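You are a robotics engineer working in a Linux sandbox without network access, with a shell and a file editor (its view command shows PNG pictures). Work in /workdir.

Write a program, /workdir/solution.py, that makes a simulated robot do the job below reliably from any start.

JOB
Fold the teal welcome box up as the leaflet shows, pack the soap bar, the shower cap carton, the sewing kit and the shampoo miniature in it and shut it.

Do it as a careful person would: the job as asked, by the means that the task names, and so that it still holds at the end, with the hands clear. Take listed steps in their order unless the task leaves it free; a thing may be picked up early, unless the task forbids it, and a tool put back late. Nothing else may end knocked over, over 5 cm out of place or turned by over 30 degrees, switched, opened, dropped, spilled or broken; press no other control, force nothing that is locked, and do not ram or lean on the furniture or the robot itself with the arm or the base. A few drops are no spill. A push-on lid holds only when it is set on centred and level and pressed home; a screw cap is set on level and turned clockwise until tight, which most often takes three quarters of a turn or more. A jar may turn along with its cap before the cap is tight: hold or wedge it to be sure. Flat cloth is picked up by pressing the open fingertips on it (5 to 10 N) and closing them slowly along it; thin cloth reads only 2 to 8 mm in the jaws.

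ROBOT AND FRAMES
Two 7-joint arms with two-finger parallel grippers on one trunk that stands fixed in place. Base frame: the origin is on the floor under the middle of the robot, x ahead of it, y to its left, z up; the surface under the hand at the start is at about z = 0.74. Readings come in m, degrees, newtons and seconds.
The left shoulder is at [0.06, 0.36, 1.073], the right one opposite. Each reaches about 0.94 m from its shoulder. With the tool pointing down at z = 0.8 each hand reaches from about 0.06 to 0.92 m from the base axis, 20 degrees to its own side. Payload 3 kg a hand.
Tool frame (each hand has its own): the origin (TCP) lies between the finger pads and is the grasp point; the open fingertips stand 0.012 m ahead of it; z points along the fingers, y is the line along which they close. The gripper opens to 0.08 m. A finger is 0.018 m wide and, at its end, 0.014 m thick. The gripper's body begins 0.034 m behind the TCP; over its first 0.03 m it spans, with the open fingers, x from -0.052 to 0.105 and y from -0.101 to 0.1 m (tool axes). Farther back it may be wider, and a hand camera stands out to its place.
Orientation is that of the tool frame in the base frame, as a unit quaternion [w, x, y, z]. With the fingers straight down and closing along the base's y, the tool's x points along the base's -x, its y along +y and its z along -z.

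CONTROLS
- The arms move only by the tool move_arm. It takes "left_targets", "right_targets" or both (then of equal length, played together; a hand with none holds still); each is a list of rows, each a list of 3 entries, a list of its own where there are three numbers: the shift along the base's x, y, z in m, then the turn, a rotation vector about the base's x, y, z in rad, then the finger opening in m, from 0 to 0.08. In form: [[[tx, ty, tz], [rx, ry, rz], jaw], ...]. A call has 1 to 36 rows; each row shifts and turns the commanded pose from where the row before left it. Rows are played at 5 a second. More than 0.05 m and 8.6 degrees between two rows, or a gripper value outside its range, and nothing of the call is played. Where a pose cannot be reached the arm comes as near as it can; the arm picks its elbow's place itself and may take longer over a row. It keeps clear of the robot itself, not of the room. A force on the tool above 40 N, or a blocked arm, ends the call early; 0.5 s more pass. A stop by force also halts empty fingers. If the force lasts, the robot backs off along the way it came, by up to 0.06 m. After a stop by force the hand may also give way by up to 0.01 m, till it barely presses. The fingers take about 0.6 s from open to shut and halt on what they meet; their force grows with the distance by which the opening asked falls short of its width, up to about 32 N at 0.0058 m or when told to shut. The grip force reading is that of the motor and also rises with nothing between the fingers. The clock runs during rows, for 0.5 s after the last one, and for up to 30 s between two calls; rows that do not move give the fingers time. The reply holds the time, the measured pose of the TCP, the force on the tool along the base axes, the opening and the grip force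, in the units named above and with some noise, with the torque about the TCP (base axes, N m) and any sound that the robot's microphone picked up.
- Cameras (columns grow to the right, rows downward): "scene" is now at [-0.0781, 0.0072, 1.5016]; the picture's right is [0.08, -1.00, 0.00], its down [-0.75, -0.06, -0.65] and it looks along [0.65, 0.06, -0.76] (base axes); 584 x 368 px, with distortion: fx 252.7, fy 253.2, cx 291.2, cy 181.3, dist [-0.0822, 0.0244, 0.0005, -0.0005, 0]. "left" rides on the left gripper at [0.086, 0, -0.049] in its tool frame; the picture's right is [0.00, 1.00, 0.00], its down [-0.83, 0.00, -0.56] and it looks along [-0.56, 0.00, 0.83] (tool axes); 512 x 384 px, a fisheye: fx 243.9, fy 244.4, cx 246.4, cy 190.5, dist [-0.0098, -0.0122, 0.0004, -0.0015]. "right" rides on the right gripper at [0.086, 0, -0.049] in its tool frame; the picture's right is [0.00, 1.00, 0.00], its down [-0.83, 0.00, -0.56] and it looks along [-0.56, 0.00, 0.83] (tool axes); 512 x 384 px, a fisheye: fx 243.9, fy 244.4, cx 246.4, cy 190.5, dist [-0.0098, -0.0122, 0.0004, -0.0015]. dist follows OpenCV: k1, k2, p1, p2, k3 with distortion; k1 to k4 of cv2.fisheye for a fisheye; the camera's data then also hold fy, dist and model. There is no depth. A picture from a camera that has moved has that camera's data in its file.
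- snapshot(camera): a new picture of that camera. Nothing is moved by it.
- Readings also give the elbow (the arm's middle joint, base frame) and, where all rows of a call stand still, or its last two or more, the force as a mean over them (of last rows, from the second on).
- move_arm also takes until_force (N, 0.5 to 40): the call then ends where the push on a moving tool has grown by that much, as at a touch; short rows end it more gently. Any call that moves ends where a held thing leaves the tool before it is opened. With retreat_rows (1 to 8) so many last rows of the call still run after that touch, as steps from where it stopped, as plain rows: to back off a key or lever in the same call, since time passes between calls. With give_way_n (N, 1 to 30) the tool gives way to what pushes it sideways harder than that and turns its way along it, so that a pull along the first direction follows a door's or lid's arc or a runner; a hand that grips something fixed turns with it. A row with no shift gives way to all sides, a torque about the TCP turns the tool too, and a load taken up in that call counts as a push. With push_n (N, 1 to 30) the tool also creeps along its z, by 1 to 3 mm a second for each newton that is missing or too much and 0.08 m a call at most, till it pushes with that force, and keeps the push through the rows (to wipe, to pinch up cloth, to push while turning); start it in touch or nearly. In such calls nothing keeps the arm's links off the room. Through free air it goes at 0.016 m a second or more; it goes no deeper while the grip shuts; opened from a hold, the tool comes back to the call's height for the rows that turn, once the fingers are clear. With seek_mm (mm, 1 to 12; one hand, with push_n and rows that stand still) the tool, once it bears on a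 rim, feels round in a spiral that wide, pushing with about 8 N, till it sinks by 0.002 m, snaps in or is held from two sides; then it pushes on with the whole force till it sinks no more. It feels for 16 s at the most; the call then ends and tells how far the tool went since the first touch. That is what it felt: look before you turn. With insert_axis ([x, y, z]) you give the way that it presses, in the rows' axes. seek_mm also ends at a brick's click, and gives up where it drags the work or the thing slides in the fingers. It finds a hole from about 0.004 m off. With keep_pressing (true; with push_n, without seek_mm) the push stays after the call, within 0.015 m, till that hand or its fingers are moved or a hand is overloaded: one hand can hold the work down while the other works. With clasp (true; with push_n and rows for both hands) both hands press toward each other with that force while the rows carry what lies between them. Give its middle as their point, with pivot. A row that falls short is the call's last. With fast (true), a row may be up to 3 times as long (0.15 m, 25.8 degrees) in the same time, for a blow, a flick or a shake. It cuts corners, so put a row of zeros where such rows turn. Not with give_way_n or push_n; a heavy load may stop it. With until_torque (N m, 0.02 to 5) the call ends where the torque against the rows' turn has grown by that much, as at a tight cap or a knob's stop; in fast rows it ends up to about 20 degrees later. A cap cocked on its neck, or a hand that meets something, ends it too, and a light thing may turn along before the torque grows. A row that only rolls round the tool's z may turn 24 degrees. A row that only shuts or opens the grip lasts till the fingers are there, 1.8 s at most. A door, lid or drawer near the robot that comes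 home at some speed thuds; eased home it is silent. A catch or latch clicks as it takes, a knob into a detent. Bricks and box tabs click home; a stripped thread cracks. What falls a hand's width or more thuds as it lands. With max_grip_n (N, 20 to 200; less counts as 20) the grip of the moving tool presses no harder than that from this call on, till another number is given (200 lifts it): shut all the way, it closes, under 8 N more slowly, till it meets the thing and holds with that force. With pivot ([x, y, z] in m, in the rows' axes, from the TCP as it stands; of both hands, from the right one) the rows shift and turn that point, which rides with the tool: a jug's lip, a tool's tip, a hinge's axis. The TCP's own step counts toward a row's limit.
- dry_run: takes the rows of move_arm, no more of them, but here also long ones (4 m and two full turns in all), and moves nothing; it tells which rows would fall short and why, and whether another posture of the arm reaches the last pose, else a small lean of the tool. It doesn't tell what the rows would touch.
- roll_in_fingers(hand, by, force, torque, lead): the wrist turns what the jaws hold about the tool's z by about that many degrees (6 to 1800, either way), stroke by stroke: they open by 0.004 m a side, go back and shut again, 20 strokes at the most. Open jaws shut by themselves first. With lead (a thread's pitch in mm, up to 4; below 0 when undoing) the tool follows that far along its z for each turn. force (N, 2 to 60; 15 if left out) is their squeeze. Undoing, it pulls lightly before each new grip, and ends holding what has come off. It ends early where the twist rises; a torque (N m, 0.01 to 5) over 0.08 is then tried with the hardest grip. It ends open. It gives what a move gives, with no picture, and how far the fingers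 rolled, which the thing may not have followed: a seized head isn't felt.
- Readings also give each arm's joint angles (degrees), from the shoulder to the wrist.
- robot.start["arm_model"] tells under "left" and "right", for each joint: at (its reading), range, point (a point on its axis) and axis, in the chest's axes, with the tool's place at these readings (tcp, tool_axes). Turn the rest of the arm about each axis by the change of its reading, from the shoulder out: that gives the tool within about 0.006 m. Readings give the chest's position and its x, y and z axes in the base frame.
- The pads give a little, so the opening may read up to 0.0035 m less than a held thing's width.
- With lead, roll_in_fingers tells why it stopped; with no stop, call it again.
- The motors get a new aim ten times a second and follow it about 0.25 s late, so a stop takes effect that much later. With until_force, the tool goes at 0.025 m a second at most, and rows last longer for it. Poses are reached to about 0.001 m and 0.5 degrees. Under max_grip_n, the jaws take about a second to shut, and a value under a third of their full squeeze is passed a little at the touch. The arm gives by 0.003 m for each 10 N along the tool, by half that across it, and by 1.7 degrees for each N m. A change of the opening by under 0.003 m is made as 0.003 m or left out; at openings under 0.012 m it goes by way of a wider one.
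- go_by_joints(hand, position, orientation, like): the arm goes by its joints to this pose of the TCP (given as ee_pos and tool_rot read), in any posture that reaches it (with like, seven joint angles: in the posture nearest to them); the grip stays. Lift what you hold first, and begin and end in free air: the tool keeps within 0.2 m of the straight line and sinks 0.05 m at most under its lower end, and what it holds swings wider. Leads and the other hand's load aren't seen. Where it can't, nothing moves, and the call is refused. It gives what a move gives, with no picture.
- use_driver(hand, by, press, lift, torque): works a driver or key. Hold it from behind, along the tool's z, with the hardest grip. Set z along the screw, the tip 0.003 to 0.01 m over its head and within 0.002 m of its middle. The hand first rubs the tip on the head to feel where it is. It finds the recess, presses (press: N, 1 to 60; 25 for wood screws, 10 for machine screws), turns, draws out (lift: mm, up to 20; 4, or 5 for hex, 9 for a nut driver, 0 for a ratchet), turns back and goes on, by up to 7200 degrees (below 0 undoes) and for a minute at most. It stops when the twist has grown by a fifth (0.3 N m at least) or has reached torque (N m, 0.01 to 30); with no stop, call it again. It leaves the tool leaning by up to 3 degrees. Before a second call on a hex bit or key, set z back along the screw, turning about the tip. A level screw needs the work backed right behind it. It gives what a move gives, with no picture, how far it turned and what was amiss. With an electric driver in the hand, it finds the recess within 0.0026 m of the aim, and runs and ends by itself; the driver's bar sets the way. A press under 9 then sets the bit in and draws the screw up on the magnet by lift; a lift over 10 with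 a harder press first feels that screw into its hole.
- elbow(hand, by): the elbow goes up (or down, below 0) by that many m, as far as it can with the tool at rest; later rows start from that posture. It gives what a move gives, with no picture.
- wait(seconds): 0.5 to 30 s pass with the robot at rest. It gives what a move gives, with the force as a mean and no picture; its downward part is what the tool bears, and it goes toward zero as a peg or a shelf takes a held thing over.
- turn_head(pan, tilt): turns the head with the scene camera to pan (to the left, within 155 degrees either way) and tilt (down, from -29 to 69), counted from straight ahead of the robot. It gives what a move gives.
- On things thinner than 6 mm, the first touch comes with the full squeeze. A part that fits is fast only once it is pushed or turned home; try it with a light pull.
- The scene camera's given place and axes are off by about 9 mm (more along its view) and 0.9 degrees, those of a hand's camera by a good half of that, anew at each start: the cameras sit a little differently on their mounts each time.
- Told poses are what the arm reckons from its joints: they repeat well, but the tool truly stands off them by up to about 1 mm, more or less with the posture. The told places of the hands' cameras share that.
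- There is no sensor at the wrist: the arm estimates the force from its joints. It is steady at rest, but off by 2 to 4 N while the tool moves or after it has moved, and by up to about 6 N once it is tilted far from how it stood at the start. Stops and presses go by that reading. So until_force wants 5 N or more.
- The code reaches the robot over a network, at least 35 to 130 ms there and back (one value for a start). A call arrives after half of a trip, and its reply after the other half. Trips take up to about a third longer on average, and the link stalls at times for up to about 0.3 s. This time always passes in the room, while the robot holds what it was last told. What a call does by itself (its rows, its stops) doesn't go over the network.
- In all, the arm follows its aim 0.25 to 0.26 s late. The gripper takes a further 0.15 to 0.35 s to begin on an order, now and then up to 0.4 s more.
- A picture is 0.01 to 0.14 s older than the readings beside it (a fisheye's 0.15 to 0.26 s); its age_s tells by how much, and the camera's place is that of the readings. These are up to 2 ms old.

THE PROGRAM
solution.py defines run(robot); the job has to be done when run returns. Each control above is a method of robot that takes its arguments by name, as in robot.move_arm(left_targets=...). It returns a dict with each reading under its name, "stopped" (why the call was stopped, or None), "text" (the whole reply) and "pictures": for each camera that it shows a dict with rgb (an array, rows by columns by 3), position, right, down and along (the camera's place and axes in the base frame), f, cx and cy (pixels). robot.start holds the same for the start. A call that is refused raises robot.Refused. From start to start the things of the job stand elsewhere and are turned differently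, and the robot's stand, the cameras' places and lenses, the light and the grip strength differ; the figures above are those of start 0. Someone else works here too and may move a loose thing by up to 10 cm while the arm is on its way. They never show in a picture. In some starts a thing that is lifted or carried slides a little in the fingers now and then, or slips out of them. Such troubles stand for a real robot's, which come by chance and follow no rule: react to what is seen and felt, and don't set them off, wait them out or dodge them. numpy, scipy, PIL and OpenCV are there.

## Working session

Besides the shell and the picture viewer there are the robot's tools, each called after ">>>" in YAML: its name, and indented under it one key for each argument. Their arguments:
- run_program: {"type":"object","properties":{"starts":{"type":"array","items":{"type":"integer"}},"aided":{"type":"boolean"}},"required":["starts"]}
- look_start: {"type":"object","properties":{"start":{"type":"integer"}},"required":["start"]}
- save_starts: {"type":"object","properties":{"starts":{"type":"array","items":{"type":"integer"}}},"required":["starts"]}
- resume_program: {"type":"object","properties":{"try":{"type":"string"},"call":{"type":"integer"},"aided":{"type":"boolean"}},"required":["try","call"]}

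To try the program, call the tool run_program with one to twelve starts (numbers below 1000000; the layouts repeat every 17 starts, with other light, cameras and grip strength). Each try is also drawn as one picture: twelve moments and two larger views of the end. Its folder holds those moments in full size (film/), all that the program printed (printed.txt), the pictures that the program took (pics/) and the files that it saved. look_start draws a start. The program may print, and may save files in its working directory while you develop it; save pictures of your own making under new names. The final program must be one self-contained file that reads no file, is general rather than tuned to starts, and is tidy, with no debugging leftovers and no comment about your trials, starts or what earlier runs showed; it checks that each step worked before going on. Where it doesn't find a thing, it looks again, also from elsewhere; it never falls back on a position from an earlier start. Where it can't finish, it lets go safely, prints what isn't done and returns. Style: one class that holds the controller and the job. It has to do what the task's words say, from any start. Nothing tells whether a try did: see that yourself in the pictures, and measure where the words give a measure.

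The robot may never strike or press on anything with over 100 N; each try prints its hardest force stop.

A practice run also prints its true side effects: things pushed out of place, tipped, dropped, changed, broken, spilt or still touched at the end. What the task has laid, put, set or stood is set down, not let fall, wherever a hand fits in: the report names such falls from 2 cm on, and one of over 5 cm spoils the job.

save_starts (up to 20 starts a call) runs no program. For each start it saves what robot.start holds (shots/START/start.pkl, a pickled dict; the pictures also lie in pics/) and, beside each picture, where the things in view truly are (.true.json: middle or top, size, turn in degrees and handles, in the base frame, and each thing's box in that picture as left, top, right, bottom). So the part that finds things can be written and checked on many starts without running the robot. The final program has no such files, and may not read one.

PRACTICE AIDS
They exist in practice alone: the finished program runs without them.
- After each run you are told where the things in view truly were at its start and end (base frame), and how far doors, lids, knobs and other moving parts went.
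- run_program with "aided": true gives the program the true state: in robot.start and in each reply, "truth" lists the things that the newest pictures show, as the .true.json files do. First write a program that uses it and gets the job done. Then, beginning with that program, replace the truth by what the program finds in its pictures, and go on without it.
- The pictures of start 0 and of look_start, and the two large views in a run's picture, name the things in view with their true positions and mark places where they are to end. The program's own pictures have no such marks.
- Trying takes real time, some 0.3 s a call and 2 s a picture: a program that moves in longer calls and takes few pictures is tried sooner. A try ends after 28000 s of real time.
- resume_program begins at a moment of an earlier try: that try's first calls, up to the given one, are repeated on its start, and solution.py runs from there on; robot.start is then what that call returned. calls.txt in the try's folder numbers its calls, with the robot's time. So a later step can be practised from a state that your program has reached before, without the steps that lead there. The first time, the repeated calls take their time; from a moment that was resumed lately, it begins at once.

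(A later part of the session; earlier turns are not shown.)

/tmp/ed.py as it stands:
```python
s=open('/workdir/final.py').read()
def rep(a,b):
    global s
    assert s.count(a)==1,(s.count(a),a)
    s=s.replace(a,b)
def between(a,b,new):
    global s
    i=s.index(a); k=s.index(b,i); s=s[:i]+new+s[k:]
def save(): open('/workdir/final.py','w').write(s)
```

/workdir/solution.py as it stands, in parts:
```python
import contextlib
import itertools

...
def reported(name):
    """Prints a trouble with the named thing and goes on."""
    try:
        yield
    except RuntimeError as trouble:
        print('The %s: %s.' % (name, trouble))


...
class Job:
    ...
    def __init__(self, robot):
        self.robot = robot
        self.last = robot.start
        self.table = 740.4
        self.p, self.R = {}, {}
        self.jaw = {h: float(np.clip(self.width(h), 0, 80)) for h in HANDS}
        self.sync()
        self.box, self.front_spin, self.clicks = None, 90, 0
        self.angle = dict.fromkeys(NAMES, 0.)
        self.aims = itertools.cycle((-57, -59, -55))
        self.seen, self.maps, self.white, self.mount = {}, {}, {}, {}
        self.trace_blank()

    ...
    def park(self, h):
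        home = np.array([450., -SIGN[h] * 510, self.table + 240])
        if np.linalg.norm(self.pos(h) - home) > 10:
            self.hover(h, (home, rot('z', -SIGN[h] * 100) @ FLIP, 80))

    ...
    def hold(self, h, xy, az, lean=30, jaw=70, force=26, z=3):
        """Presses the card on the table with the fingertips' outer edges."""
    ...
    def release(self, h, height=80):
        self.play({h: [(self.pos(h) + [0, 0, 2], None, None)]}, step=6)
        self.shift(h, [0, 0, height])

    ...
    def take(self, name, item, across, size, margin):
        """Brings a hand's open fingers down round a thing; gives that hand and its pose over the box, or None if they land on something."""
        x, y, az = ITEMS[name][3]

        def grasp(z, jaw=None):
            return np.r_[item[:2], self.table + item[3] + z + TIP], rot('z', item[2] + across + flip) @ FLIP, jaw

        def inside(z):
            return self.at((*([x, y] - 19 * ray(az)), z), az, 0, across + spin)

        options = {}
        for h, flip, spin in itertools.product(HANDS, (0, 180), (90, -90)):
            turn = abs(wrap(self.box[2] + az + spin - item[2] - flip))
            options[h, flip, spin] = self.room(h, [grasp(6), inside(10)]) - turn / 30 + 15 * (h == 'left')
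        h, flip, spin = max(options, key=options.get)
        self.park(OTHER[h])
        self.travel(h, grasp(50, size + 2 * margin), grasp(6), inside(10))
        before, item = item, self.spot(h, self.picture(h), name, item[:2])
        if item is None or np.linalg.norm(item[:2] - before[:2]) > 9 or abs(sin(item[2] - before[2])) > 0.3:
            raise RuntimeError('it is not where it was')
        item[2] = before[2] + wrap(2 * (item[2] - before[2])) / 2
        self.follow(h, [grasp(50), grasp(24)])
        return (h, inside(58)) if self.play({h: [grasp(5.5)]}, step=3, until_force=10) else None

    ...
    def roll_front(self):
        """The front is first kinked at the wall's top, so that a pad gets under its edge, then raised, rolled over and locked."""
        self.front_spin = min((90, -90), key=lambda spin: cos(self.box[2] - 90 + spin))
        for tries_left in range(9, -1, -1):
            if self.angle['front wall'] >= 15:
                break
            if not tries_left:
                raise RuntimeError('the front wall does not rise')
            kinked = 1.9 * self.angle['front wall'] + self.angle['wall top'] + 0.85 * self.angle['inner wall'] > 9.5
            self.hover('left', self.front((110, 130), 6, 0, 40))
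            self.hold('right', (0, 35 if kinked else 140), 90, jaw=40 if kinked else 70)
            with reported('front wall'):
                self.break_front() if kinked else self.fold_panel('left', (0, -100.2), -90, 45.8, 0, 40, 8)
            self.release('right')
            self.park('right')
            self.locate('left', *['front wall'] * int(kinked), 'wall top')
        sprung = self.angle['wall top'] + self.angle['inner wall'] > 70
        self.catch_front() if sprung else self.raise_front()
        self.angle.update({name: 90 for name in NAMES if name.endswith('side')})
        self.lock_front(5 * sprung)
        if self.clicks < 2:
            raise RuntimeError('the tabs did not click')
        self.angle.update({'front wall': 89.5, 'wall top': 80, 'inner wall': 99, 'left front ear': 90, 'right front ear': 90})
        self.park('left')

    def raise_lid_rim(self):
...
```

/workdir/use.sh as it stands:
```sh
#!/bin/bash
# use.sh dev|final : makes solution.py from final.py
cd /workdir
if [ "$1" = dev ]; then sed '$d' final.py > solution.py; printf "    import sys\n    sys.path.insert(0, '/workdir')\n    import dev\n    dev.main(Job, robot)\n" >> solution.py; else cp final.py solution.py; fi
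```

```bash
cd /workdir; cat > /tmp/e3.py <<'E'
exec(open('/tmp/ed.py').read())
rep("inside(58)","inside(55)")
rep("""        self.angle.update({'front wall': 89.5, 'wall top': 80, 'inner wall': 99, 'left front ear': 90, 'right front ear': 90})
        self.park('left')
""","""        self.angle.update(dict.fromkeys(('front wall', 'wall top', 'inner wall', 'left front ear', 'right front ear'), 90.))
        with reported('front wall'):
            self.hold('left', (0, -64.5), -90, lean=0, z=45)
        self.release('left')
        self.park('left')
""")
rep('"""The front is first kinked at the wall\'s top, so that a pad gets under its edge, then raised, rolled over and locked."""',
    '"""The front is kinked at the wall\'s top, so that a pad gets under its edge, then raised, rolled over, locked and pressed level."""')
rep("itertools.cycle((-57, -59, -55))","itertools.cycle((-56.5, -59, -54.5))")
rep('''import contextlib
''','''"""Folds the teal welcome box as its leaflet shows, packs the four amenities in it and shuts it.

The box is modelled as hinged panels. Fitting that model to the hand cameras' pictures gives its pose and every fold's angle.
"""
import contextlib
''')
save()
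E
python3 /tmp/e3.py; ./use.sh dev; python3 fake.py 5 | cut -c1-100; ./use.sh final; sed -n '/def roll_front/,$p' solution.py; awk 'length>150' solution.py | wc -l
```

```text
5 The box is folded, packed and shut.
end #805 0.0 real 8
| . . . |LS . . |LS . . |LS . . |RS . . |RS . . |RS r-180/0/0 . | l-180/0/0 . . |lbe,rbe . . |lfe,rf
    def roll_front(self):
        """The front is kinked at the wall's top, so that a pad gets under its edge, then raised, rolled over, locked and pressed level."""
        self.front_spin = min((90, -90), key=lambda spin: cos(self.box[2] - 90 + spin))
        for tries_left in range(9, -1, -1):
            if self.angle['front wall'] >= 15:
                break
            if not tries_left:
                raise RuntimeError('the front wall does not rise')
            kinked = 1.9 * self.angle['front wall'] + self.angle['wall top'] + 0.85 * self.angle['inner wall'] > 9.5
            self.hover('left', self.front((110, 130), 6, 0, 40))
            self.hold('right', (0, 35 if kinked else 140), 90, jaw=40 if kinked else 70)
            with reported('front wall'):
                self.break_front() if kinked else self.fold_panel('left', (0, -100.2), -90, 45.8, 0, 40, 8)
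            self.release('right')
            self.park('right')
            self.locate('left', *['front wall'] * int(kinked), 'wall top')
        sprung = self.angle['wall top'] + self.angle['inner wall'] > 70
        self.catch_front() if sprung else self.raise_front()
        self.angle.update({name: 90 for name in NAMES if name.endswith('side')})
        self.lock_front(5 * sprung)
        if self.clicks < 2:
            raise RuntimeError('the tabs did not click')
        self.angle.update(dict.fromkeys(('front wall', 'wall top', 'inner wall', 'left front ear', 'right front ear'), 90.))
        with reported('front wall'):
            self.hold('left', (0, -64.5), -90, lean=0, z=45)
        self.release('left')
        self.park('left')

    def raise_lid_rim(self):
        self.locate('right')
        for side, s in SIGN.items():
            self.set_panel('right', side + ' lid wing', 93, (92.5 * s, 165), 90 - 90 * s, 32.2)
        self.set_panel('right', 'lid flap', 55, (0, 208.4), 90, 31.6)
        self.put_back()

    def pack(self):
        for name, (_, _, _, (x, y, az)) in ITEMS.items():
            for tries_left in range(7, -1, -1):
                item, others = self.seek(name)
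                lies = self.local(np.r_[item[:2], 0])
                back, aside, _ = rot('z', -az) @ ([x, y, 0] - lies)
                in_line = item[3] < 8 and abs(aside) < 14 and -15 < back < 32 and abs(cos(item[2] - self.box[2] - az)) < 0.45
                if in_line and back < 6 or tries_left < 3 and abs(lies[0]) < 80 and abs(lies[1]) < 42 and item[3] < 23:
                    break
                if not tries_left:
                    raise RuntimeError('the %s is not in the box' % name)
                with reported(name):
                    self.push(name, back, aside) if in_line else self.carry(name, item, others)
        self.park('right')
        self.locate('left')

    def shut(self):
        for tries_left in range(3, -1, -1):
            if self.angle['back wall'] + self.angle['lid'] > 160:
                self.angle['lid flap'] = 86
                self.hold('left', (0, -59), -90, lean=0, force=12, z=45)
                self.release('left')
                self.locate('left', 'back wall', 'lid')
                if self.angle['back wall'] + self.angle['lid'] > 174:
                    return self.park('left')
            elif tries_left:
                if self.angle['back wall'] + self.angle['lid'] < 60 and self.astray(self.workplace(), 30):
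                    self.put_back()
                    self.locate('left')
                self.swing_lid(next(self.aims))
                self.locate('left', 'back wall', 'lid')
        raise RuntimeError('the lid does not stay shut')

    def run(self):
        """Does the steps in turn. After a trouble it lets go, looks at the panels that were in hand and takes the step up again."""
        steps = [('find the box', self.survey, None),
                 ('raise the sides', self.raise_sides, ['left side', 'right side']),
                 ('turn the ears in', self.fold_ears, []),
                 ('roll the front wall over', self.roll_front, ['front wall', 'wall top', 'inner wall']),
                 ("raise the lid's wings and flap", self.raise_lid_rim, []),
                 ('pack the four things', self.pack, []),
                 ('shut the lid', self.shut, ['back wall', 'lid'])]
        for k, (title, step, panels) in enumerate(steps):
            for attempt in range(4):
                try:
                    if attempt and panels is not None:
                        self.locate('left', *panels)
                    step()
                    break
                except Exception as trouble:
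                    print('Trouble while trying to %s: %s.' % (title, trouble))
                    self.let_go()
            else:
                print('Not done: %s.' % ', '.join(title for title, _, _ in steps[k:]))
                return
        print('The box is folded, packed and shut.')


def run(robot):
    Job(robot).run()
0
```

```bash
cd /workdir; cat > /tmp/e4.py <<'E'
exec(open('/tmp/ed.py').read())
rep("""        with reported('front wall'):
            self.hold('left', (0, -64.5), -90, lean=0, z=45)
""","""
    def level_front(self):
        self.hold('left', (0, -64.5), -90, lean=0, z=45)
""")
rep("then raised, rolled over, locked and pressed level.","then raised, rolled over and locked.")
rep("""                 ("raise the lid's wings""","""                 ("press the front wall's top level", self.level_front, []),
                 ("raise the lid's wings""")
save()
E
python3 /tmp/e4.py; ./use.sh dev; python3 fake.py 9 | head -2 | cut -c1-100; ./use.sh final; tail -3 solution.py
```

```text
9 The box is folded, packed and shut.
end #804 0.0 real 9

def run(robot):
    Job(robot).run()
```

>>> run_program:
  starts: [97,98,99,100,101,102,103,104,105,106,107,108]

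```text
start 97: the program ran to its end; ended at 1928 s after 1056 calls; force stops 2, the hardest at 40 N; side effects: none; picture: runs/085_start97/film.png
truly, at the start (base frame, m): teal welcome box middle [0.598, -0.271, 0.742], turned -42.0 degrees; soap bar middle [0.651, 0.206, 0.752], turned -94.0 degrees; teal welcome box inside top [0.599, -0.27, 0.743], turned -42.0 degrees; shower cap carton middle [0.639, 0.112, 0.752], turned -103.0 degrees; sewing kit middle [0.568, 0.216, 0.752], turned -101.0 degrees; shampoo miniature middle [0.555, 0.125, 0.752], turned -92.0 degrees; teal welcome box left front ear middle [0.456, -0.252, 0.742], turned to -0.0 degrees (shut 90.0, open 0.0); teal welcome box left side middle [0.511, -0.192, 0.742], turned to 0.0 degrees (shut 90.0, open 0.0); teal welcome box front wall middle [0.544, -0.33, 0.742], turned to -0.0 degrees (shut 90.0, open 0.0); teal welcome box wall top middle [0.528, -0.348, 0.742], turned to 0.0 degrees (shut 90.0, open 0.0); teal welcome box inner wall middle [0.512, -0.365, 0.742], turned to 0.0 degrees (shut 90.0, open 0.0); amenity tray middle [0.603, 0.165, 0.745], turned -98.0 degrees; teal welcome box left back ear middle [0.565, -0.134, 0.741], turned to 0.0 degrees (shut 90.0, open 0.0); teal welcome box back wall middle [0.651, -0.212, 0.741], turned to 0.0 degrees (shut 90.0, open 0.0); teal welcome box right front ear middle [0.629, -0.41, 0.742], turned to -0.0 degrees (shut 90.0, open 0.0); teal welcome box right side middle [0.684, -0.35, 0.742], turned to 0.0 degrees (shut 90.0, open 0.0)
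truly, at the end (base frame, m): teal welcome box middle [0.531, -0.163, 0.742], turned -161.0 degrees; soap bar middle [0.464, -0.163, 0.751], turned -71.0 degrees; teal welcome box inside top [0.532, -0.165, 0.743], turned -161.0 degrees; shower cap carton middle [0.586, -0.124, 0.751], turned -71.0 degrees; sewing kit middle [0.517, -0.135, 0.751], turned -161.0 degrees; shampoo miniature middle [0.529, -0.167, 0.751], turned -161.0 degrees; teal welcome box right lid wing middle [0.497, -0.34, 0.756], turned to 97.1 degrees (shut 90.0, open 0.0); teal welcome box lid flap middle [0.602, -0.368, 0.755], turned to 56.1 degrees (shut 90.0, open 0.0); teal welcome box lid middle [0.581, -0.309, 0.742], turned to 0.0 degrees (shut 90.0, open 0.0); teal welcome box right back ear middle [0.48, -0.241, 0.762], turned to 85.7 degrees (shut 90.0, open 0.0); teal welcome box back wall middle [0.557, -0.238, 0.742], turned to -0.0 degrees (shut 90.0, open 0.0); teal welcome box right side middle [0.44, -0.194, 0.762], turned to 89.8 degrees (shut 90.0, open 0.0); teal welcome box left lid wing middle [0.667, -0.282, 0.756], turned to 98.1 degrees (shut 90.0, open 0.0); teal welcome box left back ear middle [0.619, -0.194, 0.761], turned to 84.6 degrees (shut 90.0, open 0.0); amenity tray middle [0.603, 0.165, 0.745], turned -98.0 degrees
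truly, parts that move: teal welcome box left front ear turns from 90 (shut) to 0 (open) degrees: -0 at the start, -61.7 to 150 on the way, 89.5 at the end; teal welcome box left side turns from 90 (shut) to 0 (open) degrees: 0 at the start, 0 to 155.2 on the way, 91.7 at the end; teal welcome box front wall turns from 90 (shut) to 0 (open) degrees: -0 at the start, -0 to 90.7 on the way, 89.3 at the end; teal welcome box wall top turns from 90 (shut) to 0 (open) degrees: 0 at the start, -0.2 to 98.3 on the way, 94.9 at the end; teal welcome box inner wall turns from 90 (shut) to 0 (open) degrees: 0 at the start, -1.3 to 109.2 on the way, 84.1 at the end; teal welcome box left back ear turns from 90 (shut) to 0 (open) degrees: 0 at the start, -61.7 to 143.9 on the way, 84.6 at the end; teal welcome box back wall turns from 90 (shut) to 0 (open) degrees: 0 at the start, -0.5 to 12.2 on the way, -0 at the end; teal welcome box right front ear turns from 90 (shut) to 0 (open) degrees: -0 at the start, -64.4 to 146.3 on the way, 89.5 at the end
The left side: the right hand was stopped.
The right side: the right hand was stopped.
Trouble while trying to shut the lid: the left hand slid off what it was to hold.
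Trouble while trying to shut the lid: the left hand slid off what it was to hold.
Trouble while trying to shut the lid: the left hand slid off what it was to hold.
Trouble while trying to shut the lid: the left hand slid off what it was to hold.
Not done: shut the lid.

start 98: the program ran to its end; ended at 1750 s after 943 calls; force stops 0; side effects: none; picture: runs/085_start98/film.png
truly, at the start (base frame, m): teal welcome box middle [0.552, -0.327, 0.741], turned -31.0 degrees; soap bar middle [0.668, 0.08, 0.752], turned -127.0 degrees; teal welcome box inside top [0.553, -0.325, 0.743], turned -31.0 degrees; shower cap carton middle [0.608, 0.008, 0.752], turned -136.0 degrees; sewing kit middle [0.604, 0.134, 0.752], turned -134.0 degrees; shampoo miniature middle [0.544, 0.064, 0.752], turned -125.0 degrees; teal welcome box back wall middle [0.593, -0.258, 0.741], turned to -0.0 degrees (shut 90.0, open 0.0); teal welcome box front wall middle [0.512, -0.395, 0.741], turned to -0.0 degrees (shut 90.0, open 0.0); teal welcome box wall top middle [0.5, -0.416, 0.741], turned to 0.0 degrees (shut 90.0, open 0.0); teal welcome box right side middle [0.653, -0.386, 0.741], turned to 0.0 degrees (shut 90.0, open 0.0); teal welcome box left side middle [0.452, -0.267, 0.741], turned to 0.0 degrees (shut 90.0, open 0.0); teal welcome box inner wall middle [0.488, -0.436, 0.741], turned to 0.0 degrees (shut 90.0, open 0.0); teal welcome box right back ear middle [0.693, -0.318, 0.741], turned to 0.0 degrees (shut 90.0, open 0.0); teal welcome box right front ear middle [0.612, -0.456, 0.741], turned to -0.0 degrees (shut 90.0, open 0.0); teal welcome box left back ear middle [0.492, -0.199, 0.741], turned to 0.0 degrees (shut 90.0, open 0.0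); teal welcome box left front ear middle [0.41, -0.337, 0.741], turned to -0.0 degrees (shut 90.0, open 0.0)
truly, at the end (base frame, m): teal welcome box middle [0.517, -0.211, 0.741], turned -160.0 degrees; teal welcome box inside top [0.518, -0.213, 0.743], turned -160.0 degrees; teal welcome box back wall middle [0.538, -0.268, 0.762], turned to 86.9 degrees (shut 90.0, open 0.0); teal welcome box right lid wing middle [0.433, -0.247, 0.768], turned to 94.3 degrees (shut 90.0, open 0.0); teal welcome box right side middle [0.426, -0.244, 0.762], turned to 90.1 degrees (shut 90.0, open 0.0); teal welcome box lid middle [0.519, -0.218, 0.783], turned to 93.0 degrees (shut 90.0, open 0.0); teal welcome box wall top middle [0.498, -0.158, 0.783], turned to 89.4 degrees (shut 90.0, open 0.0); teal welcome box lid flap middle [0.501, -0.166, 0.766], turned to 86.2 degrees (shut 90.0, open 0.0); teal welcome box inner wall middle [0.499, -0.162, 0.762], turned to 89.7 degrees (shut 90.0, open 0.0); teal welcome box left lid wing middle [0.604, -0.184, 0.768], turned to 96.1 degrees (shut 90.0, open 0.0); teal welcome box front wall middle [0.497, -0.155, 0.762], turned to 89.3 degrees (shut 90.0, open 0.0); teal welcome box left side middle [0.608, -0.178, 0.762], turned to 89.9 degrees (shut 90.0, open 0.0)
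truly, parts that move: teal welcome box back wall turns from 90 (shut) to 0 (open) degrees: -0 at the start, -0.3 to 90.6 on the way, 86.9 at the end; teal welcome box front wall turns from 90 (shut) to 0 (open) degrees: -0 at the start, -0 to 91 on the way, 89.3 at the end; teal welcome box wall top turns from 90 (shut) to 0 (open) degrees: 0 at the start, -0.2 to 98.8 on the way, 89.4 at the end; teal welcome box right side turns from 90 (shut) to 0 (open) degrees: 0 at the start, 0 to 154.5 on the way, 90.1 at the end; teal welcome box left side turns from 90 (shut) to 0 (open) degrees: 0 at the start, 0 to 155.4 on the way, 89.9 at the end; teal welcome box inner wall turns from 90 (shut) to 0 (open) degrees: 0 at the start, -1.2 to 109.6 on the way, 89.7 at the end; teal welcome box right back ear turns from 90 (shut) to 0 (open) degrees: 0 at the start, -59.1 to 142.3 on the way, 89.3 at the end; teal welcome box right front ear turns from 90 (shut) to 0 (open) degrees: -0 at the start, -59.1 to 147.9 on the way, 89.5 at the end
The left side: the edge slipped off the pad.
The right side: the edge slipped off the pad.
The lid flap: the edge slipped off the pad.
The lid flap: the edge slipped off the pad.
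The box is folded, packed and shut.

start 99: the program ran to its end; ended at 1755 s after 978 calls; force stops 5, the hardest at 44 N; side effects: none; picture: runs/085_start99/film.png
truly, at the start (base frame, m): teal welcome box middle [0.523, -0.306, 0.741], turned -146.0 degrees; soap bar middle [0.597, 0.156, 0.752], turned -26.0 degrees; teal welcome box inside top [0.524, -0.307, 0.743], turned -146.0 degrees; shower cap carton middle [0.678, 0.109, 0.752], turned -35.0 degrees; sewing kit middle [0.555, 0.082, 0.752], turned -33.0 degrees; shampoo miniature middle [0.635, 0.036, 0.752], turned -24.0 degrees; teal welcome box left back ear middle [0.664, -0.305, 0.741], turned to 0.0 degrees (shut 90.0, open 0.0); teal welcome box back wall middle [0.568, -0.372, 0.741], turned to -0.0 degrees (shut 90.0, open 0.0); amenity tray middle [0.616, 0.096, 0.745], turned -30.0 degrees; teal welcome box left side middle [0.62, -0.24, 0.741], turned to 0.0 degrees (shut 90.0, open 0.0); teal welcome box left lid wing middle [0.7, -0.375, 0.741], turned to 0.0 degrees (shut 90.0, open 0.0); teal welcome box lid middle [0.61, -0.433, 0.741], turned to -0.0 degrees (shut 90.0, open 0.0); teal welcome box lid flap middle [0.65, -0.491, 0.741], turned to -0.0 degrees (shut 90.0, open 0.0); teal welcome box front wall middle [0.478, -0.24, 0.741], turned to -0.0 degrees (shut 90.0, open 0.0); teal welcome box left front ear middle [0.574, -0.173, 0.741], turned to -0.0 degrees (shut 90.0, open 0.0); teal welcome box right back ear middle [0.471, -0.437, 0.741], turned to 0.0 degrees (shut 90.0, open 0.0)
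truly, at the end (base frame, m): teal welcome box middle [0.536, -0.151, 0.742], turned -162.0 degrees; soap bar middle [0.466, -0.15, 0.752], turned -71.0 degrees; teal welcome box inside top [0.536, -0.152, 0.743], turned -162.0 degrees; shower cap carton middle [0.592, -0.111, 0.752], turned -71.0 degrees; sewing kit middle [0.526, -0.12, 0.751], turned 18.0 degrees; shampoo miniature middle [0.546, -0.168, 0.751], turned 38.0 degrees; teal welcome box right lid wing middle [0.48, -0.267, 0.803], turned to 97.4 degrees (shut 90.0, open 0.0); teal welcome box lid flap middle [0.568, -0.246, 0.862], turned to 62.0 degrees (shut 90.0, open 0.0); teal welcome box lid middle [0.57, -0.252, 0.799], turned to 77.2 degrees (shut 90.0, open 0.0); teal welcome box right back ear middle [0.484, -0.226, 0.762], turned to 92.9 degrees (shut 90.0, open 0.0); teal welcome box back wall middle [0.561, -0.226, 0.743], turned to 5.3 degrees (shut 90.0, open 0.0); teal welcome box right side middle [0.444, -0.181, 0.762], turned to 89.8 degrees (shut 90.0, open 0.0); teal welcome box left lid wing middle [0.651, -0.21, 0.803], turned to 95.7 degrees (shut 90.0, open 0.0); teal welcome box left back ear middle [0.622, -0.179, 0.762], turned to 93.7 degrees (shut 90.0, open 0.0)
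truly, parts that move: teal welcome box left back ear turns from 90 (shut) to 0 (open) degrees: 0 at the start, -57.7 to 156 on the way, 93.7 at the end; teal welcome box back wall turns from 90 (shut) to 0 (open) degrees: -0 at the start, -0.1 to 17.2 on the way, 5.3 at the end; teal welcome box left side turns from 90 (shut) to 0 (open) degrees: 0 at the start, 0 to 154.1 on the way, 90.1 at the end; teal welcome box left lid wing turns from 90 (shut) to 0 (open) degrees: 0 at the start, 0 to 160 on the way, 95.7 at the end; teal welcome box lid turns from 90 (shut) to 0 (open) degrees: -0 at the start, -0 to 132.1 on the way, 77.2 at the end; teal welcome box lid flap turns from 90 (shut) to 0 (open) degrees: -0 at the start, -0 to 106.2 on the way, 62 at the end; teal welcome box front wall turns from 90 (shut) to 0 (open) degrees: -0 at the start, -0 to 91.2 on the way, 89.3 at the end; teal welcome box left front ear turns from 90 (shut) to 0 (open) degrees: -0 at the start, -57.7 to 149.1 on the way, 89.5 at the end
The right side: the right hand was stopped.
The left lid wing: the edge slipped off the pad.
The lid flap: the edge slipped off the pad.
Trouble while trying to shut the lid: the right hand was stopped.
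Trouble while trying to shut the lid: the right hand was stopped.
Trouble while trying to shut the lid: the right hand was stopped.
Trouble while trying to shut the lid: the right hand was stopped.
Not done: shut the lid.

start 100: the program ran to its end; ended at 1948 s after 1175 calls; force stops 3, the hardest at 40 N; side effects: none; picture: runs/085_start100/film.png
truly, at the start (base frame, m): teal welcome box middle [0.485, -0.091, 0.741], turned -88.0 degrees; soap bar middle [0.447, 0.3, 0.752], turned -27.0 degrees; teal welcome box inside top [0.486, -0.091, 0.743], turned -88.0 degrees; shower cap carton middle [0.528, 0.252, 0.752], turned -36.0 degrees; sewing kit middle [0.404, 0.228, 0.752], turned -34.0 degrees; shampoo miniature middle [0.482, 0.18, 0.752], turned -25.0 degrees; teal welcome box back wall middle [0.565, -0.089, 0.741], turned to -0.0 degrees (shut 90.0, open 0.0); teal welcome box left back ear middle [0.56, 0.028, 0.741], turned to 0.0 degrees (shut 90.0, open 0.0); teal welcome box lid middle [0.639, -0.087, 0.741], turned to -0.0 degrees (shut 90.0, open 0.0); teal welcome box left lid wing middle [0.638, 0.02, 0.741], turned to 0.0 degrees (shut 90.0, open 0.0); teal welcome box left side middle [0.481, 0.026, 0.741], turned to 0.0 degrees (shut 90.0, open 0.0); teal welcome box lid flap middle [0.709, -0.084, 0.741], turned to -0.0 degrees (shut 90.0, open 0.0); amenity tray middle [0.465, 0.24, 0.745], turned -31.0 degrees; teal welcome box right lid wing middle [0.645, -0.193, 0.741], turned to 0.0 degrees (shut 90.0, open 0.0); teal welcome box right back ear middle [0.567, -0.206, 0.741], turned to 0.0 degrees (shut 90.0, open 0.0); teal welcome box front wall middle [0.405, -0.094, 0.741], turned to -0.0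 degrees (shut 90.0, open 0.0)
truly, at the end (base frame, m): teal welcome box middle [0.541, -0.192, 0.742], turned -160.0 degrees; soap bar middle [0.447, 0.3, 0.752], turned -27.0 degrees; teal welcome box inside top [0.542, -0.194, 0.743], turned -160.0 degrees; shower cap carton middle [0.528, 0.252, 0.752], turned -36.0 degrees; sewing kit middle [0.404, 0.228, 0.752], turned -34.0 degrees; shampoo miniature middle [0.482, 0.18, 0.752], turned -25.0 degrees; teal welcome box right lid wing middle [0.511, -0.371, 0.756], turned to 97.3 degrees (shut 90.0, open 0.0); teal welcome box lid flap middle [0.616, -0.396, 0.755], turned to 56.0 degrees (shut 90.0, open 0.0); teal welcome box right back ear middle [0.493, -0.272, 0.762], turned to 84.4 degrees (shut 90.0, open 0.0); teal welcome box lid middle [0.595, -0.337, 0.742], turned to -0.0 degrees (shut 90.0, open 0.0); teal welcome box right side middle [0.451, -0.226, 0.762], turned to 90.5 degrees (shut 90.0, open 0.0); amenity tray middle [0.465, 0.24, 0.745], turned -31.0 degrees; teal welcome box back wall middle [0.569, -0.267, 0.742], turned to -0.0 degrees (shut 90.0, open 0.0); teal welcome box left lid wing middle [0.68, -0.308, 0.756], turned to 96.7 degrees (shut 90.0, open 0.0); teal welcome box left back ear middle [0.63, -0.222, 0.762], turned to 83.3 degrees (shut 90.0, open 0.0); teal welcome box wall top middle [0.522, -0.14, 0.783], turned to 88.5 degrees (shut 90.0, open 0.0)
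truly, parts that move: teal welcome box back wall turns from 90 (shut) to 0 (open) degrees: -0 at the start, -0.1 to 2.1 on the way, -0 at the end; teal welcome box left back ear turns from 90 (shut) to 0 (open) degrees: 0 at the start, -50.7 to 141.6 on the way, 83.3 at the end; teal welcome box lid turns from 90 (shut) to 0 (open) degrees: -0 at the start, -0 to 0.1 on the way, -0 at the end; teal welcome box left lid wing turns from 90 (shut) to 0 (open) degrees: 0 at the start, 0 to 162.1 on the way, 96.7 at the end; teal welcome box left side turns from 90 (shut) to 0 (open) degrees: 0 at the start, 0 to 152.1 on the way, 90.6 at the end; teal welcome box lid flap turns from 90 (shut) to 0 (open) degrees: -0 at the start, -0 to 96.2 on the way, 56 at the end; teal welcome box right lid wing turns from 90 (shut) to 0 (open) degrees: 0 at the start, 0 to 162.7 on the way, 97.3 at the end; teal welcome box right back ear turns from 90 (shut) to 0 (open) degrees: 0 at the start, -62.5 to 144 on the way, 84.4 at the end
The right side: the edge slipped off the pad.
The right side: the right hand was stopped.
The right side: the right hand was stopped.
The right side: the right hand was stopped.
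The left side: the edge slipped off the pad.
The left lid wing: the edge slipped off the pad.
The right lid wing: the edge slipped off the pad.
The lid flap: the edge slipped off the pad.
The soap bar: it is not where it was.
The soap bar: it is not where it was.
The soap bar: it is not where it was.
The soap bar: it is not where it was.
The soap bar: it is not where it was.
The soap bar: it is not where it was.
The soap bar: it is not where it was.
Trouble while trying to pack the four things: the soap bar is not in the box.
The soap bar: it is not where it was.
The soap bar: it is not where it was.
The soap bar: it is not where it was.
The soap bar: it is not where it was.
The soap bar: it is not where it was.
The soap bar: it is not where it was.
The soap bar: it is not where it was.
Trouble while trying to pack the four things: the soap bar is not in the box.
The soap bar: it is not where it was.
The soap bar: it is not where it was.
The soap bar: it is not where it was.
The soap bar: it is not where it was.
The soap bar: it is not where it was.
The soap bar: it is not where it was.
The soap bar: it is not where it was.
Trouble while trying to pack the four things: the soap bar is not in the box.
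The soap bar: it is not where it was.
The soap bar: it is not where it was.
The soap bar: it is not where it was.
The soap bar: it is not where it was.
The soap bar: it is not where it was.
The soap bar: it is not where it was.
The soap bar: it is not where it was.
Trouble while trying to pack the four things: the soap bar is not in the box.
Not done: pack the four things, shut the lid.

start 101: the program ran to its end; ended at 1546 s after 837 calls; force stops 0; side effects: none; picture: runs/085_start101/film.png
truly, at the start (base frame, m): teal welcome box middle [0.417, -0.292, 0.741], turned -151.0 degrees; soap bar middle [0.509, 0.055, 0.752], turned 101.0 degrees; teal welcome box inside top [0.418, -0.294, 0.743], turned -151.0 degrees; shower cap carton middle [0.496, 0.148, 0.752], turned 92.0 degrees; sewing kit middle [0.592, 0.066, 0.752], turned 94.0 degrees; shampoo miniature middle [0.581, 0.157, 0.752], turned 103.0 degrees; teal welcome box left side middle [0.519, -0.235, 0.741], turned to 0.0 degrees (shut 90.0, open 0.0); teal welcome box left front ear middle [0.48, -0.164, 0.741], turned to -0.0 degrees (shut 90.0, open 0.0); teal welcome box front wall middle [0.378, -0.222, 0.741], turned to -0.0 degrees (shut 90.0, open 0.0); teal welcome box left back ear middle [0.558, -0.304, 0.741], turned to 0.0 degrees (shut 90.0, open 0.0); teal welcome box back wall middle [0.456, -0.362, 0.741], turned to -0.0 degrees (shut 90.0, open 0.0); teal welcome box wall top middle [0.367, -0.202, 0.741], turned to 0.0 degrees (shut 90.0, open 0.0); teal welcome box inner wall middle [0.355, -0.181, 0.741], turned to 0.0 degrees (shut 90.0, open 0.0); teal welcome box left lid wing middle [0.587, -0.377, 0.741], turned to 0.0 degrees (shut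 90.0, open 0.0); teal welcome box lid middle [0.492, -0.427, 0.741], turned to -0.0 degrees (shut 90.0, open 0.0); teal welcome box right side middle [0.315, -0.349, 0.741], turned to 0.0 degrees (shut 90.0, open 0.0)
truly, at the end (base frame, m): teal welcome box middle [0.508, -0.152, 0.741], turned -162.0 degrees; teal welcome box inside top [0.509, -0.154, 0.743], turned -162.0 degrees; teal welcome box back wall middle [0.527, -0.21, 0.762], turned to 86.4 degrees (shut 90.0, open 0.0); teal welcome box right lid wing middle [0.424, -0.184, 0.773], turned to 96.9 degrees (shut 90.0, open 0.0); teal welcome box right side middle [0.417, -0.183, 0.762], turned to 90.3 degrees (shut 90.0, open 0.0); teal welcome box lid middle [0.511, -0.16, 0.788], turned to 88.1 degrees (shut 90.0, open 0.0); plant bay light switch middle [0.81, -0.755, 1.084], turned to 18.0 degrees (shut 0.0, open 18.0)
truly, parts that move: teal welcome box left side turns from 90 (shut) to 0 (open) degrees: 0 at the start, 0 to 154 on the way, 90.1 at the end; teal welcome box left front ear turns from 90 (shut) to 0 (open) degrees: -0 at the start, -57.5 to 146.7 on the way, 89.5 at the end; teal welcome box front wall turns from 90 (shut) to 0 (open) degrees: -0 at the start, -0 to 91 on the way, 89.2 at the end; teal welcome box left back ear turns from 90 (shut) to 0 (open) degrees: 0 at the start, -57.5 to 142.6 on the way, 89.3 at the end; teal welcome box back wall turns from 90 (shut) to 0 (open) degrees: -0 at the start, -0.1 to 90.6 on the way, 86.4 at the end; teal welcome box wall top turns from 90 (shut) to 0 (open) degrees: 0 at the start, -0.2 to 98.7 on the way, 92.3 at the end; teal welcome box inner wall turns from 90 (shut) to 0 (open) degrees: 0 at the start, 0 to 108.8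 on the way, 86.7 at the end; teal welcome box left lid wing turns from 90 (shut) to 0 (open) degrees: 0 at the start, 0 to 163.2 on the way, 96.4 at the end
The right side: the edge slipped off the pad.
The box is folded, packed and shut.

start 102: the program ran to its end; ended at 1452 s after 799 calls; force stops 0; side effects: none; picture: runs/085_start102/film.png
truly, at the start (base frame, m): teal welcome box middle [0.593, -0.138, 0.741], turned 149.0 degrees; soap bar middle [0.491, 0.291, 0.752], turned 42.0 degrees; teal welcome box inside top [0.592, -0.14, 0.743], turned 149.0 degrees; shower cap carton middle [0.565, 0.35, 0.752], turned 33.0 degrees; sewing kit middle [0.543, 0.226, 0.752], turned 35.0 degrees; shampoo miniature middle [0.616, 0.282, 0.752], turned 44.0 degrees; amenity tray middle [0.554, 0.287, 0.745], turned 38.0 degrees; teal welcome box front wall middle [0.634, -0.07, 0.741], turned to -0.0 degrees (shut 90.0, open 0.0); teal welcome box wall top middle [0.646, -0.049, 0.741], turned to 0.0 degrees (shut 90.0, open 0.0); teal welcome box left front ear middle [0.735, -0.129, 0.741], turned to -0.0 degrees (shut 90.0, open 0.0); teal welcome box inner wall middle [0.658, -0.029, 0.741], turned to 0.0 degrees (shut 90.0, open 0.0); teal welcome box left side middle [0.693, -0.199, 0.741], turned to 0.0 degrees (shut 90.0, open 0.0); teal welcome box back wall middle [0.552, -0.207, 0.741], turned to -0.0 degrees (shut 90.0, open 0.0); box leaflet middle [0.912, -0.019, 0.873], turned -105.0 degrees; teal welcome box left back ear middle [0.652, -0.266, 0.741], turned to 0.0 degrees (shut 90.0, open 0.0); teal welcome box right front ear middle [0.535, -0.008, 0.741], turned to -0.0 degrees (shut 90.0, open 0.0)
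truly, at the end (base frame, m): teal welcome box middle [0.516, -0.186, 0.741], turned -161.0 degrees; teal welcome box inside top [0.517, -0.188, 0.743], turned -161.0 degrees; amenity tray middle [0.554, 0.287, 0.745], turned 38.0 degrees; teal welcome box back wall middle [0.536, -0.243, 0.762], turned to 86.9 degrees (shut 90.0, open 0.0); teal welcome box right lid wing middle [0.432, -0.22, 0.768], turned to 95.1 degrees (shut 90.0, open 0.0); teal welcome box right side middle [0.425, -0.218, 0.762], turned to 90.1 degrees (shut 90.0, open 0.0); teal welcome box lid middle [0.519, -0.193, 0.783], turned to 93.0 degrees (shut 90.0, open 0.0); teal welcome box wall top middle [0.498, -0.133, 0.783], turned to 88.6 degrees (shut 90.0, open 0.0); teal welcome box lid flap middle [0.501, -0.141, 0.766], turned to 86.2 degrees (shut 90.0, open 0.0); teal welcome box inner wall middle [0.499, -0.137, 0.763], turned to 90.5 degrees (shut 90.0, open 0.0); teal welcome box left lid wing middle [0.603, -0.161, 0.768], turned to 96.3 degrees (shut 90.0, open 0.0); teal welcome box front wall middle [0.497, -0.13, 0.762], turned to 89.3 degrees (shut 90.0, open 0.0); teal welcome box left side middle [0.607, -0.155, 0.762], turned to 90.2 degrees (shut 90.0, open 0.0)
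truly, parts that move: teal welcome box front wall turns from 90 (shut) to 0 (open) degrees: -0 at the start, -0 to 91.4 on the way, 89.3 at the end; teal welcome box wall top turns from 90 (shut) to 0 (open) degrees: 0 at the start, -0.2 to 98.4 on the way, 88.6 at the end; teal welcome box left front ear turns from 90 (shut) to 0 (open) degrees: -0 at the start, -51 to 146 on the way, 89.5 at the end; teal welcome box inner wall turns from 90 (shut) to 0 (open) degrees: 0 at the start, 0 to 109.3 on the way, 90.5 at the end; teal welcome box left side turns from 90 (shut) to 0 (open) degrees: 0 at the start, 0 to 152.2 on the way, 90.2 at the end; teal welcome box back wall turns from 90 (shut) to 0 (open) degrees: -0 at the start, -0.1 to 90.6 on the way, 86.9 at the end; teal welcome box left back ear turns from 90 (shut) to 0 (open) degrees: 0 at the start, -50.9 to 146.2 on the way, 89.3 at the end; teal welcome box right front ear turns from 90 (shut) to 0 (open) degrees: -0 at the start, -62.1 to 147.6 on the way, 89.5 at the end
The left side: the edge slipped off the pad.
The box is folded, packed and shut.

start 103: the program ran to its end; ended at 1630 s after 850 calls; force stops 1, the hardest at 40 N; side effects: none; picture: runs/085_start103/film.png
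truly, at the start (base frame, m): teal welcome box middle [0.646, -0.239, 0.741], turned 21.0 degrees; soap bar middle [0.66, 0.212, 0.752], turned 107.0 degrees; teal welcome box inside top [0.646, -0.238, 0.743], turned 21.0 degrees; shower cap carton middle [0.639, 0.303, 0.752], turned 98.0 degrees; sewing kit middle [0.742, 0.231, 0.752], turned 100.0 degrees; shampoo miniature middle [0.722, 0.321, 0.752], turned 109.0 degrees; amenity tray middle [0.691, 0.267, 0.745], turned 103.0 degrees; teal welcome box lid middle [0.591, -0.095, 0.741], turned to -0.0 degrees (shut 90.0, open 0.0); teal welcome box left lid wing middle [0.49, -0.131, 0.741], turned to 0.0 degrees (shut 90.0, open 0.0); teal welcome box back wall middle [0.618, -0.165, 0.741], turned to -0.0 degrees (shut 90.0, open 0.0); teal welcome box left back ear middle [0.509, -0.207, 0.741], turned to 0.0 degrees (shut 90.0, open 0.0); teal welcome box lid flap middle [0.566, -0.03, 0.741], turned to -0.0 degrees (shut 90.0, open 0.0); teal welcome box right lid wing middle [0.69, -0.055, 0.741], turned to 0.0 degrees (shut 90.0, open 0.0); teal welcome box left side middle [0.537, -0.281, 0.741], turned to 0.0 degrees (shut 90.0, open 0.0); teal welcome box right back ear middle [0.727, -0.124, 0.741], turned to 0.0 degrees (shut 90.0, open 0.0); teal welcome box right side middle [0.756, -0.198, 0.741], turned to 0.0 degrees (shut 90.0, open 0.0)
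truly, at the end (base frame, m): teal welcome box middle [0.539, -0.192, 0.741], turned -159.0 degrees; teal welcome box inside top [0.54, -0.194, 0.743], turned -159.0 degrees; teal welcome box right lid wing middle [0.456, -0.229, 0.768], turned to 95.5 degrees (shut 90.0, open 0.0); teal welcome box right side middle [0.449, -0.227, 0.762], turned to 90.1 degrees (shut 90.0, open 0.0); teal welcome box back wall middle [0.561, -0.249, 0.762], turned to 86.9 degrees (shut 90.0, open 0.0); teal welcome box lid middle [0.542, -0.199, 0.783], turned to 93.0 degrees (shut 90.0, open 0.0); amenity tray middle [0.691, 0.267, 0.745], turned 103.0 degrees; teal welcome box wall top middle [0.519, -0.14, 0.783], turned to 89.5 degrees (shut 90.0, open 0.0); teal welcome box lid flap middle [0.522, -0.148, 0.766], turned to 86.2 degrees (shut 90.0, open 0.0); teal welcome box inner wall middle [0.52, -0.144, 0.762], turned to 89.5 degrees (shut 90.0, open 0.0); teal welcome box front wall middle [0.518, -0.137, 0.762], turned to 89.3 degrees (shut 90.0, open 0.0); teal welcome box left lid wing middle [0.625, -0.164, 0.768], turned to 96.0 degrees (shut 90.0, open 0.0)
truly, parts that move: teal welcome box lid turns from 90 (shut) to 0 (open) degrees: -0 at the start, -0 to 93.1 on the way, 93 at the end; teal welcome box left lid wing turns from 90 (shut) to 0 (open) degrees: 0 at the start, 0 to 162.6 on the way, 96 at the end; teal welcome box back wall turns from 90 (shut) to 0 (open) degrees: -0 at the start, -0.1 to 90.6 on the way, 86.9 at the end; teal welcome box left back ear turns from 90 (shut) to 0 (open) degrees: 0 at the start, -56.3 to 144.9 on the way, 89.3 at the end; teal welcome box lid flap turns from 90 (shut) to 0 (open) degrees: -0 at the start, -0 to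 99.6 on the way, 86.2 at the end; teal welcome box right lid wing turns from 90 (shut) to 0 (open) degrees: 0 at the start, 0 to 162.2 on the way, 95.5 at the end; teal welcome box left side turns from 90 (shut) to 0 (open) degrees: 0 at the start, 0 to 153.3 on the way, 90.7 at the end; teal welcome box right back ear turns from 90 (shut) to 0 (open) degrees: 0 at the start, -63.1 to 143 on the way, 89.3 at the end
The right side: the right hand was stopped.
The lid flap: the edge slipped off the pad.
The box is folded, packed and shut.

start 104: the program ran to its end; ended at 1494 s after 806 calls; force stops 1, the hardest at 40 N; side effects: none; picture: runs/085_start104/film.png
truly, at the start (base frame, m): teal welcome box middle [0.547, -0.031, 0.741], turned -132.0 degrees; soap bar middle [0.717, 0.282, 0.752], turned -128.0 degrees; teal welcome box inside top [0.548, -0.032, 0.743], turned -132.0 degrees; shower cap carton middle [0.654, 0.212, 0.752], turned -137.0 degrees; sewing kit middle [0.654, 0.338, 0.752], turned -135.0 degrees; shampoo miniature middle [0.592, 0.27, 0.752], turned -126.0 degrees; teal welcome box right side middle [0.468, -0.118, 0.741], turned to 0.0 degrees (shut 90.0, open 0.0); teal welcome box right front ear middle [0.408, -0.063, 0.741], turned to -0.0 degrees (shut 90.0, open 0.0); teal welcome box front wall middle [0.488, 0.023, 0.741], turned to -0.0 degrees (shut 90.0, open 0.0); teal welcome box wall top middle [0.47, 0.039, 0.741], turned to 0.0 degrees (shut 90.0, open 0.0); teal welcome box inner wall middle [0.453, 0.054, 0.741], turned to 0.0 degrees (shut 90.0, open 0.0); teal welcome box right back ear middle [0.527, -0.171, 0.741], turned to 0.0 degrees (shut 90.0, open 0.0); teal welcome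 box back wall middle [0.606, -0.085, 0.741], turned to -0.0 degrees (shut 90.0, open 0.0); teal welcome box left side middle [0.626, 0.056, 0.741], turned to 0.0 degrees (shut 90.0, open 0.0); teal welcome box left front ear middle [0.565, 0.11, 0.741], turned to -0.0 degrees (shut 90.0, open 0.0); teal welcome box right lid wing middle [0.591, -0.216, 0.741], turned to 0.0 degrees (shut 90.0, open 0.0)
truly, at the end (base frame, m): teal welcome box middle [0.534, -0.174, 0.741], turned -162.0 degrees; teal welcome box inside top [0.535, -0.176, 0.743], turned -162.0 degrees; teal welcome box back wall middle [0.553, -0.232, 0.762], turned to 86.9 degrees (shut 90.0, open 0.0); teal welcome box right lid wing middle [0.45, -0.207, 0.768], turned to 96.4 degrees (shut 90.0, open 0.0); teal welcome box right side middle [0.443, -0.205, 0.762], turned to 90.4 degrees (shut 90.0, open 0.0); amenity tray middle [0.654, 0.276, 0.745], turned -132.0 degrees; teal welcome box lid middle [0.536, -0.181, 0.783], turned to 93.0 degrees (shut 90.0, open 0.0); teal welcome box wall top middle [0.516, -0.121, 0.783], turned to 88.9 degrees (shut 90.0, open 0.0); teal welcome box lid flap middle [0.519, -0.129, 0.766], turned to 86.3 degrees (shut 90.0, open 0.0); teal welcome box inner wall middle [0.518, -0.125, 0.763], turned to 90.2 degrees (shut 90.0, open 0.0)
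truly, parts that move: teal welcome box right side turns from 90 (shut) to 0 (open) degrees: 0 at the start, 0 to 155.7 on the way, 90.4 at the end; teal welcome box right front ear turns from 90 (shut) to 0 (open) degrees: -0 at the start, -63.3 to 146.8 on the way, 89.5 at the end; teal welcome box front wall turns from 90 (shut) to 0 (open) degrees: -0 at the start, -0 to 91 on the way, 89.3 at the end; teal welcome box wall top turns from 90 (shut) to 0 (open) degrees: 0 at the start, -0.2 to 98.2 on the way, 88.9 at the end; teal welcome box inner wall turns from 90 (shut) to 0 (open) degrees: 0 at the start, 0 to 109.8 on the way, 90.2 at the end; teal welcome box right back ear turns from 90 (shut) to 0 (open) degrees: 0 at the start, -63.2 to 146.2 on the way, 89.3 at the end; teal welcome box back wall turns from 90 (shut) to 0 (open) degrees: -0 at the start, -0.1 to 90.6 on the way, 86.9 at the end; teal welcome box left side turns from 90 (shut) to 0 (open) degrees: 0 at the start, 0 to 151.4 on the way, 90.1 at the end
The right side: the right hand was stopped.
The left side: the edge slipped off the pad.
The lid flap: the edge slipped off the pad.
The box is folded, packed and shut.

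start 105: the program ran to its end; ended at 1673 s after 965 calls; force stops 4, the hardest at 40 N; side effects: none; picture: runs/085_start105/film.png
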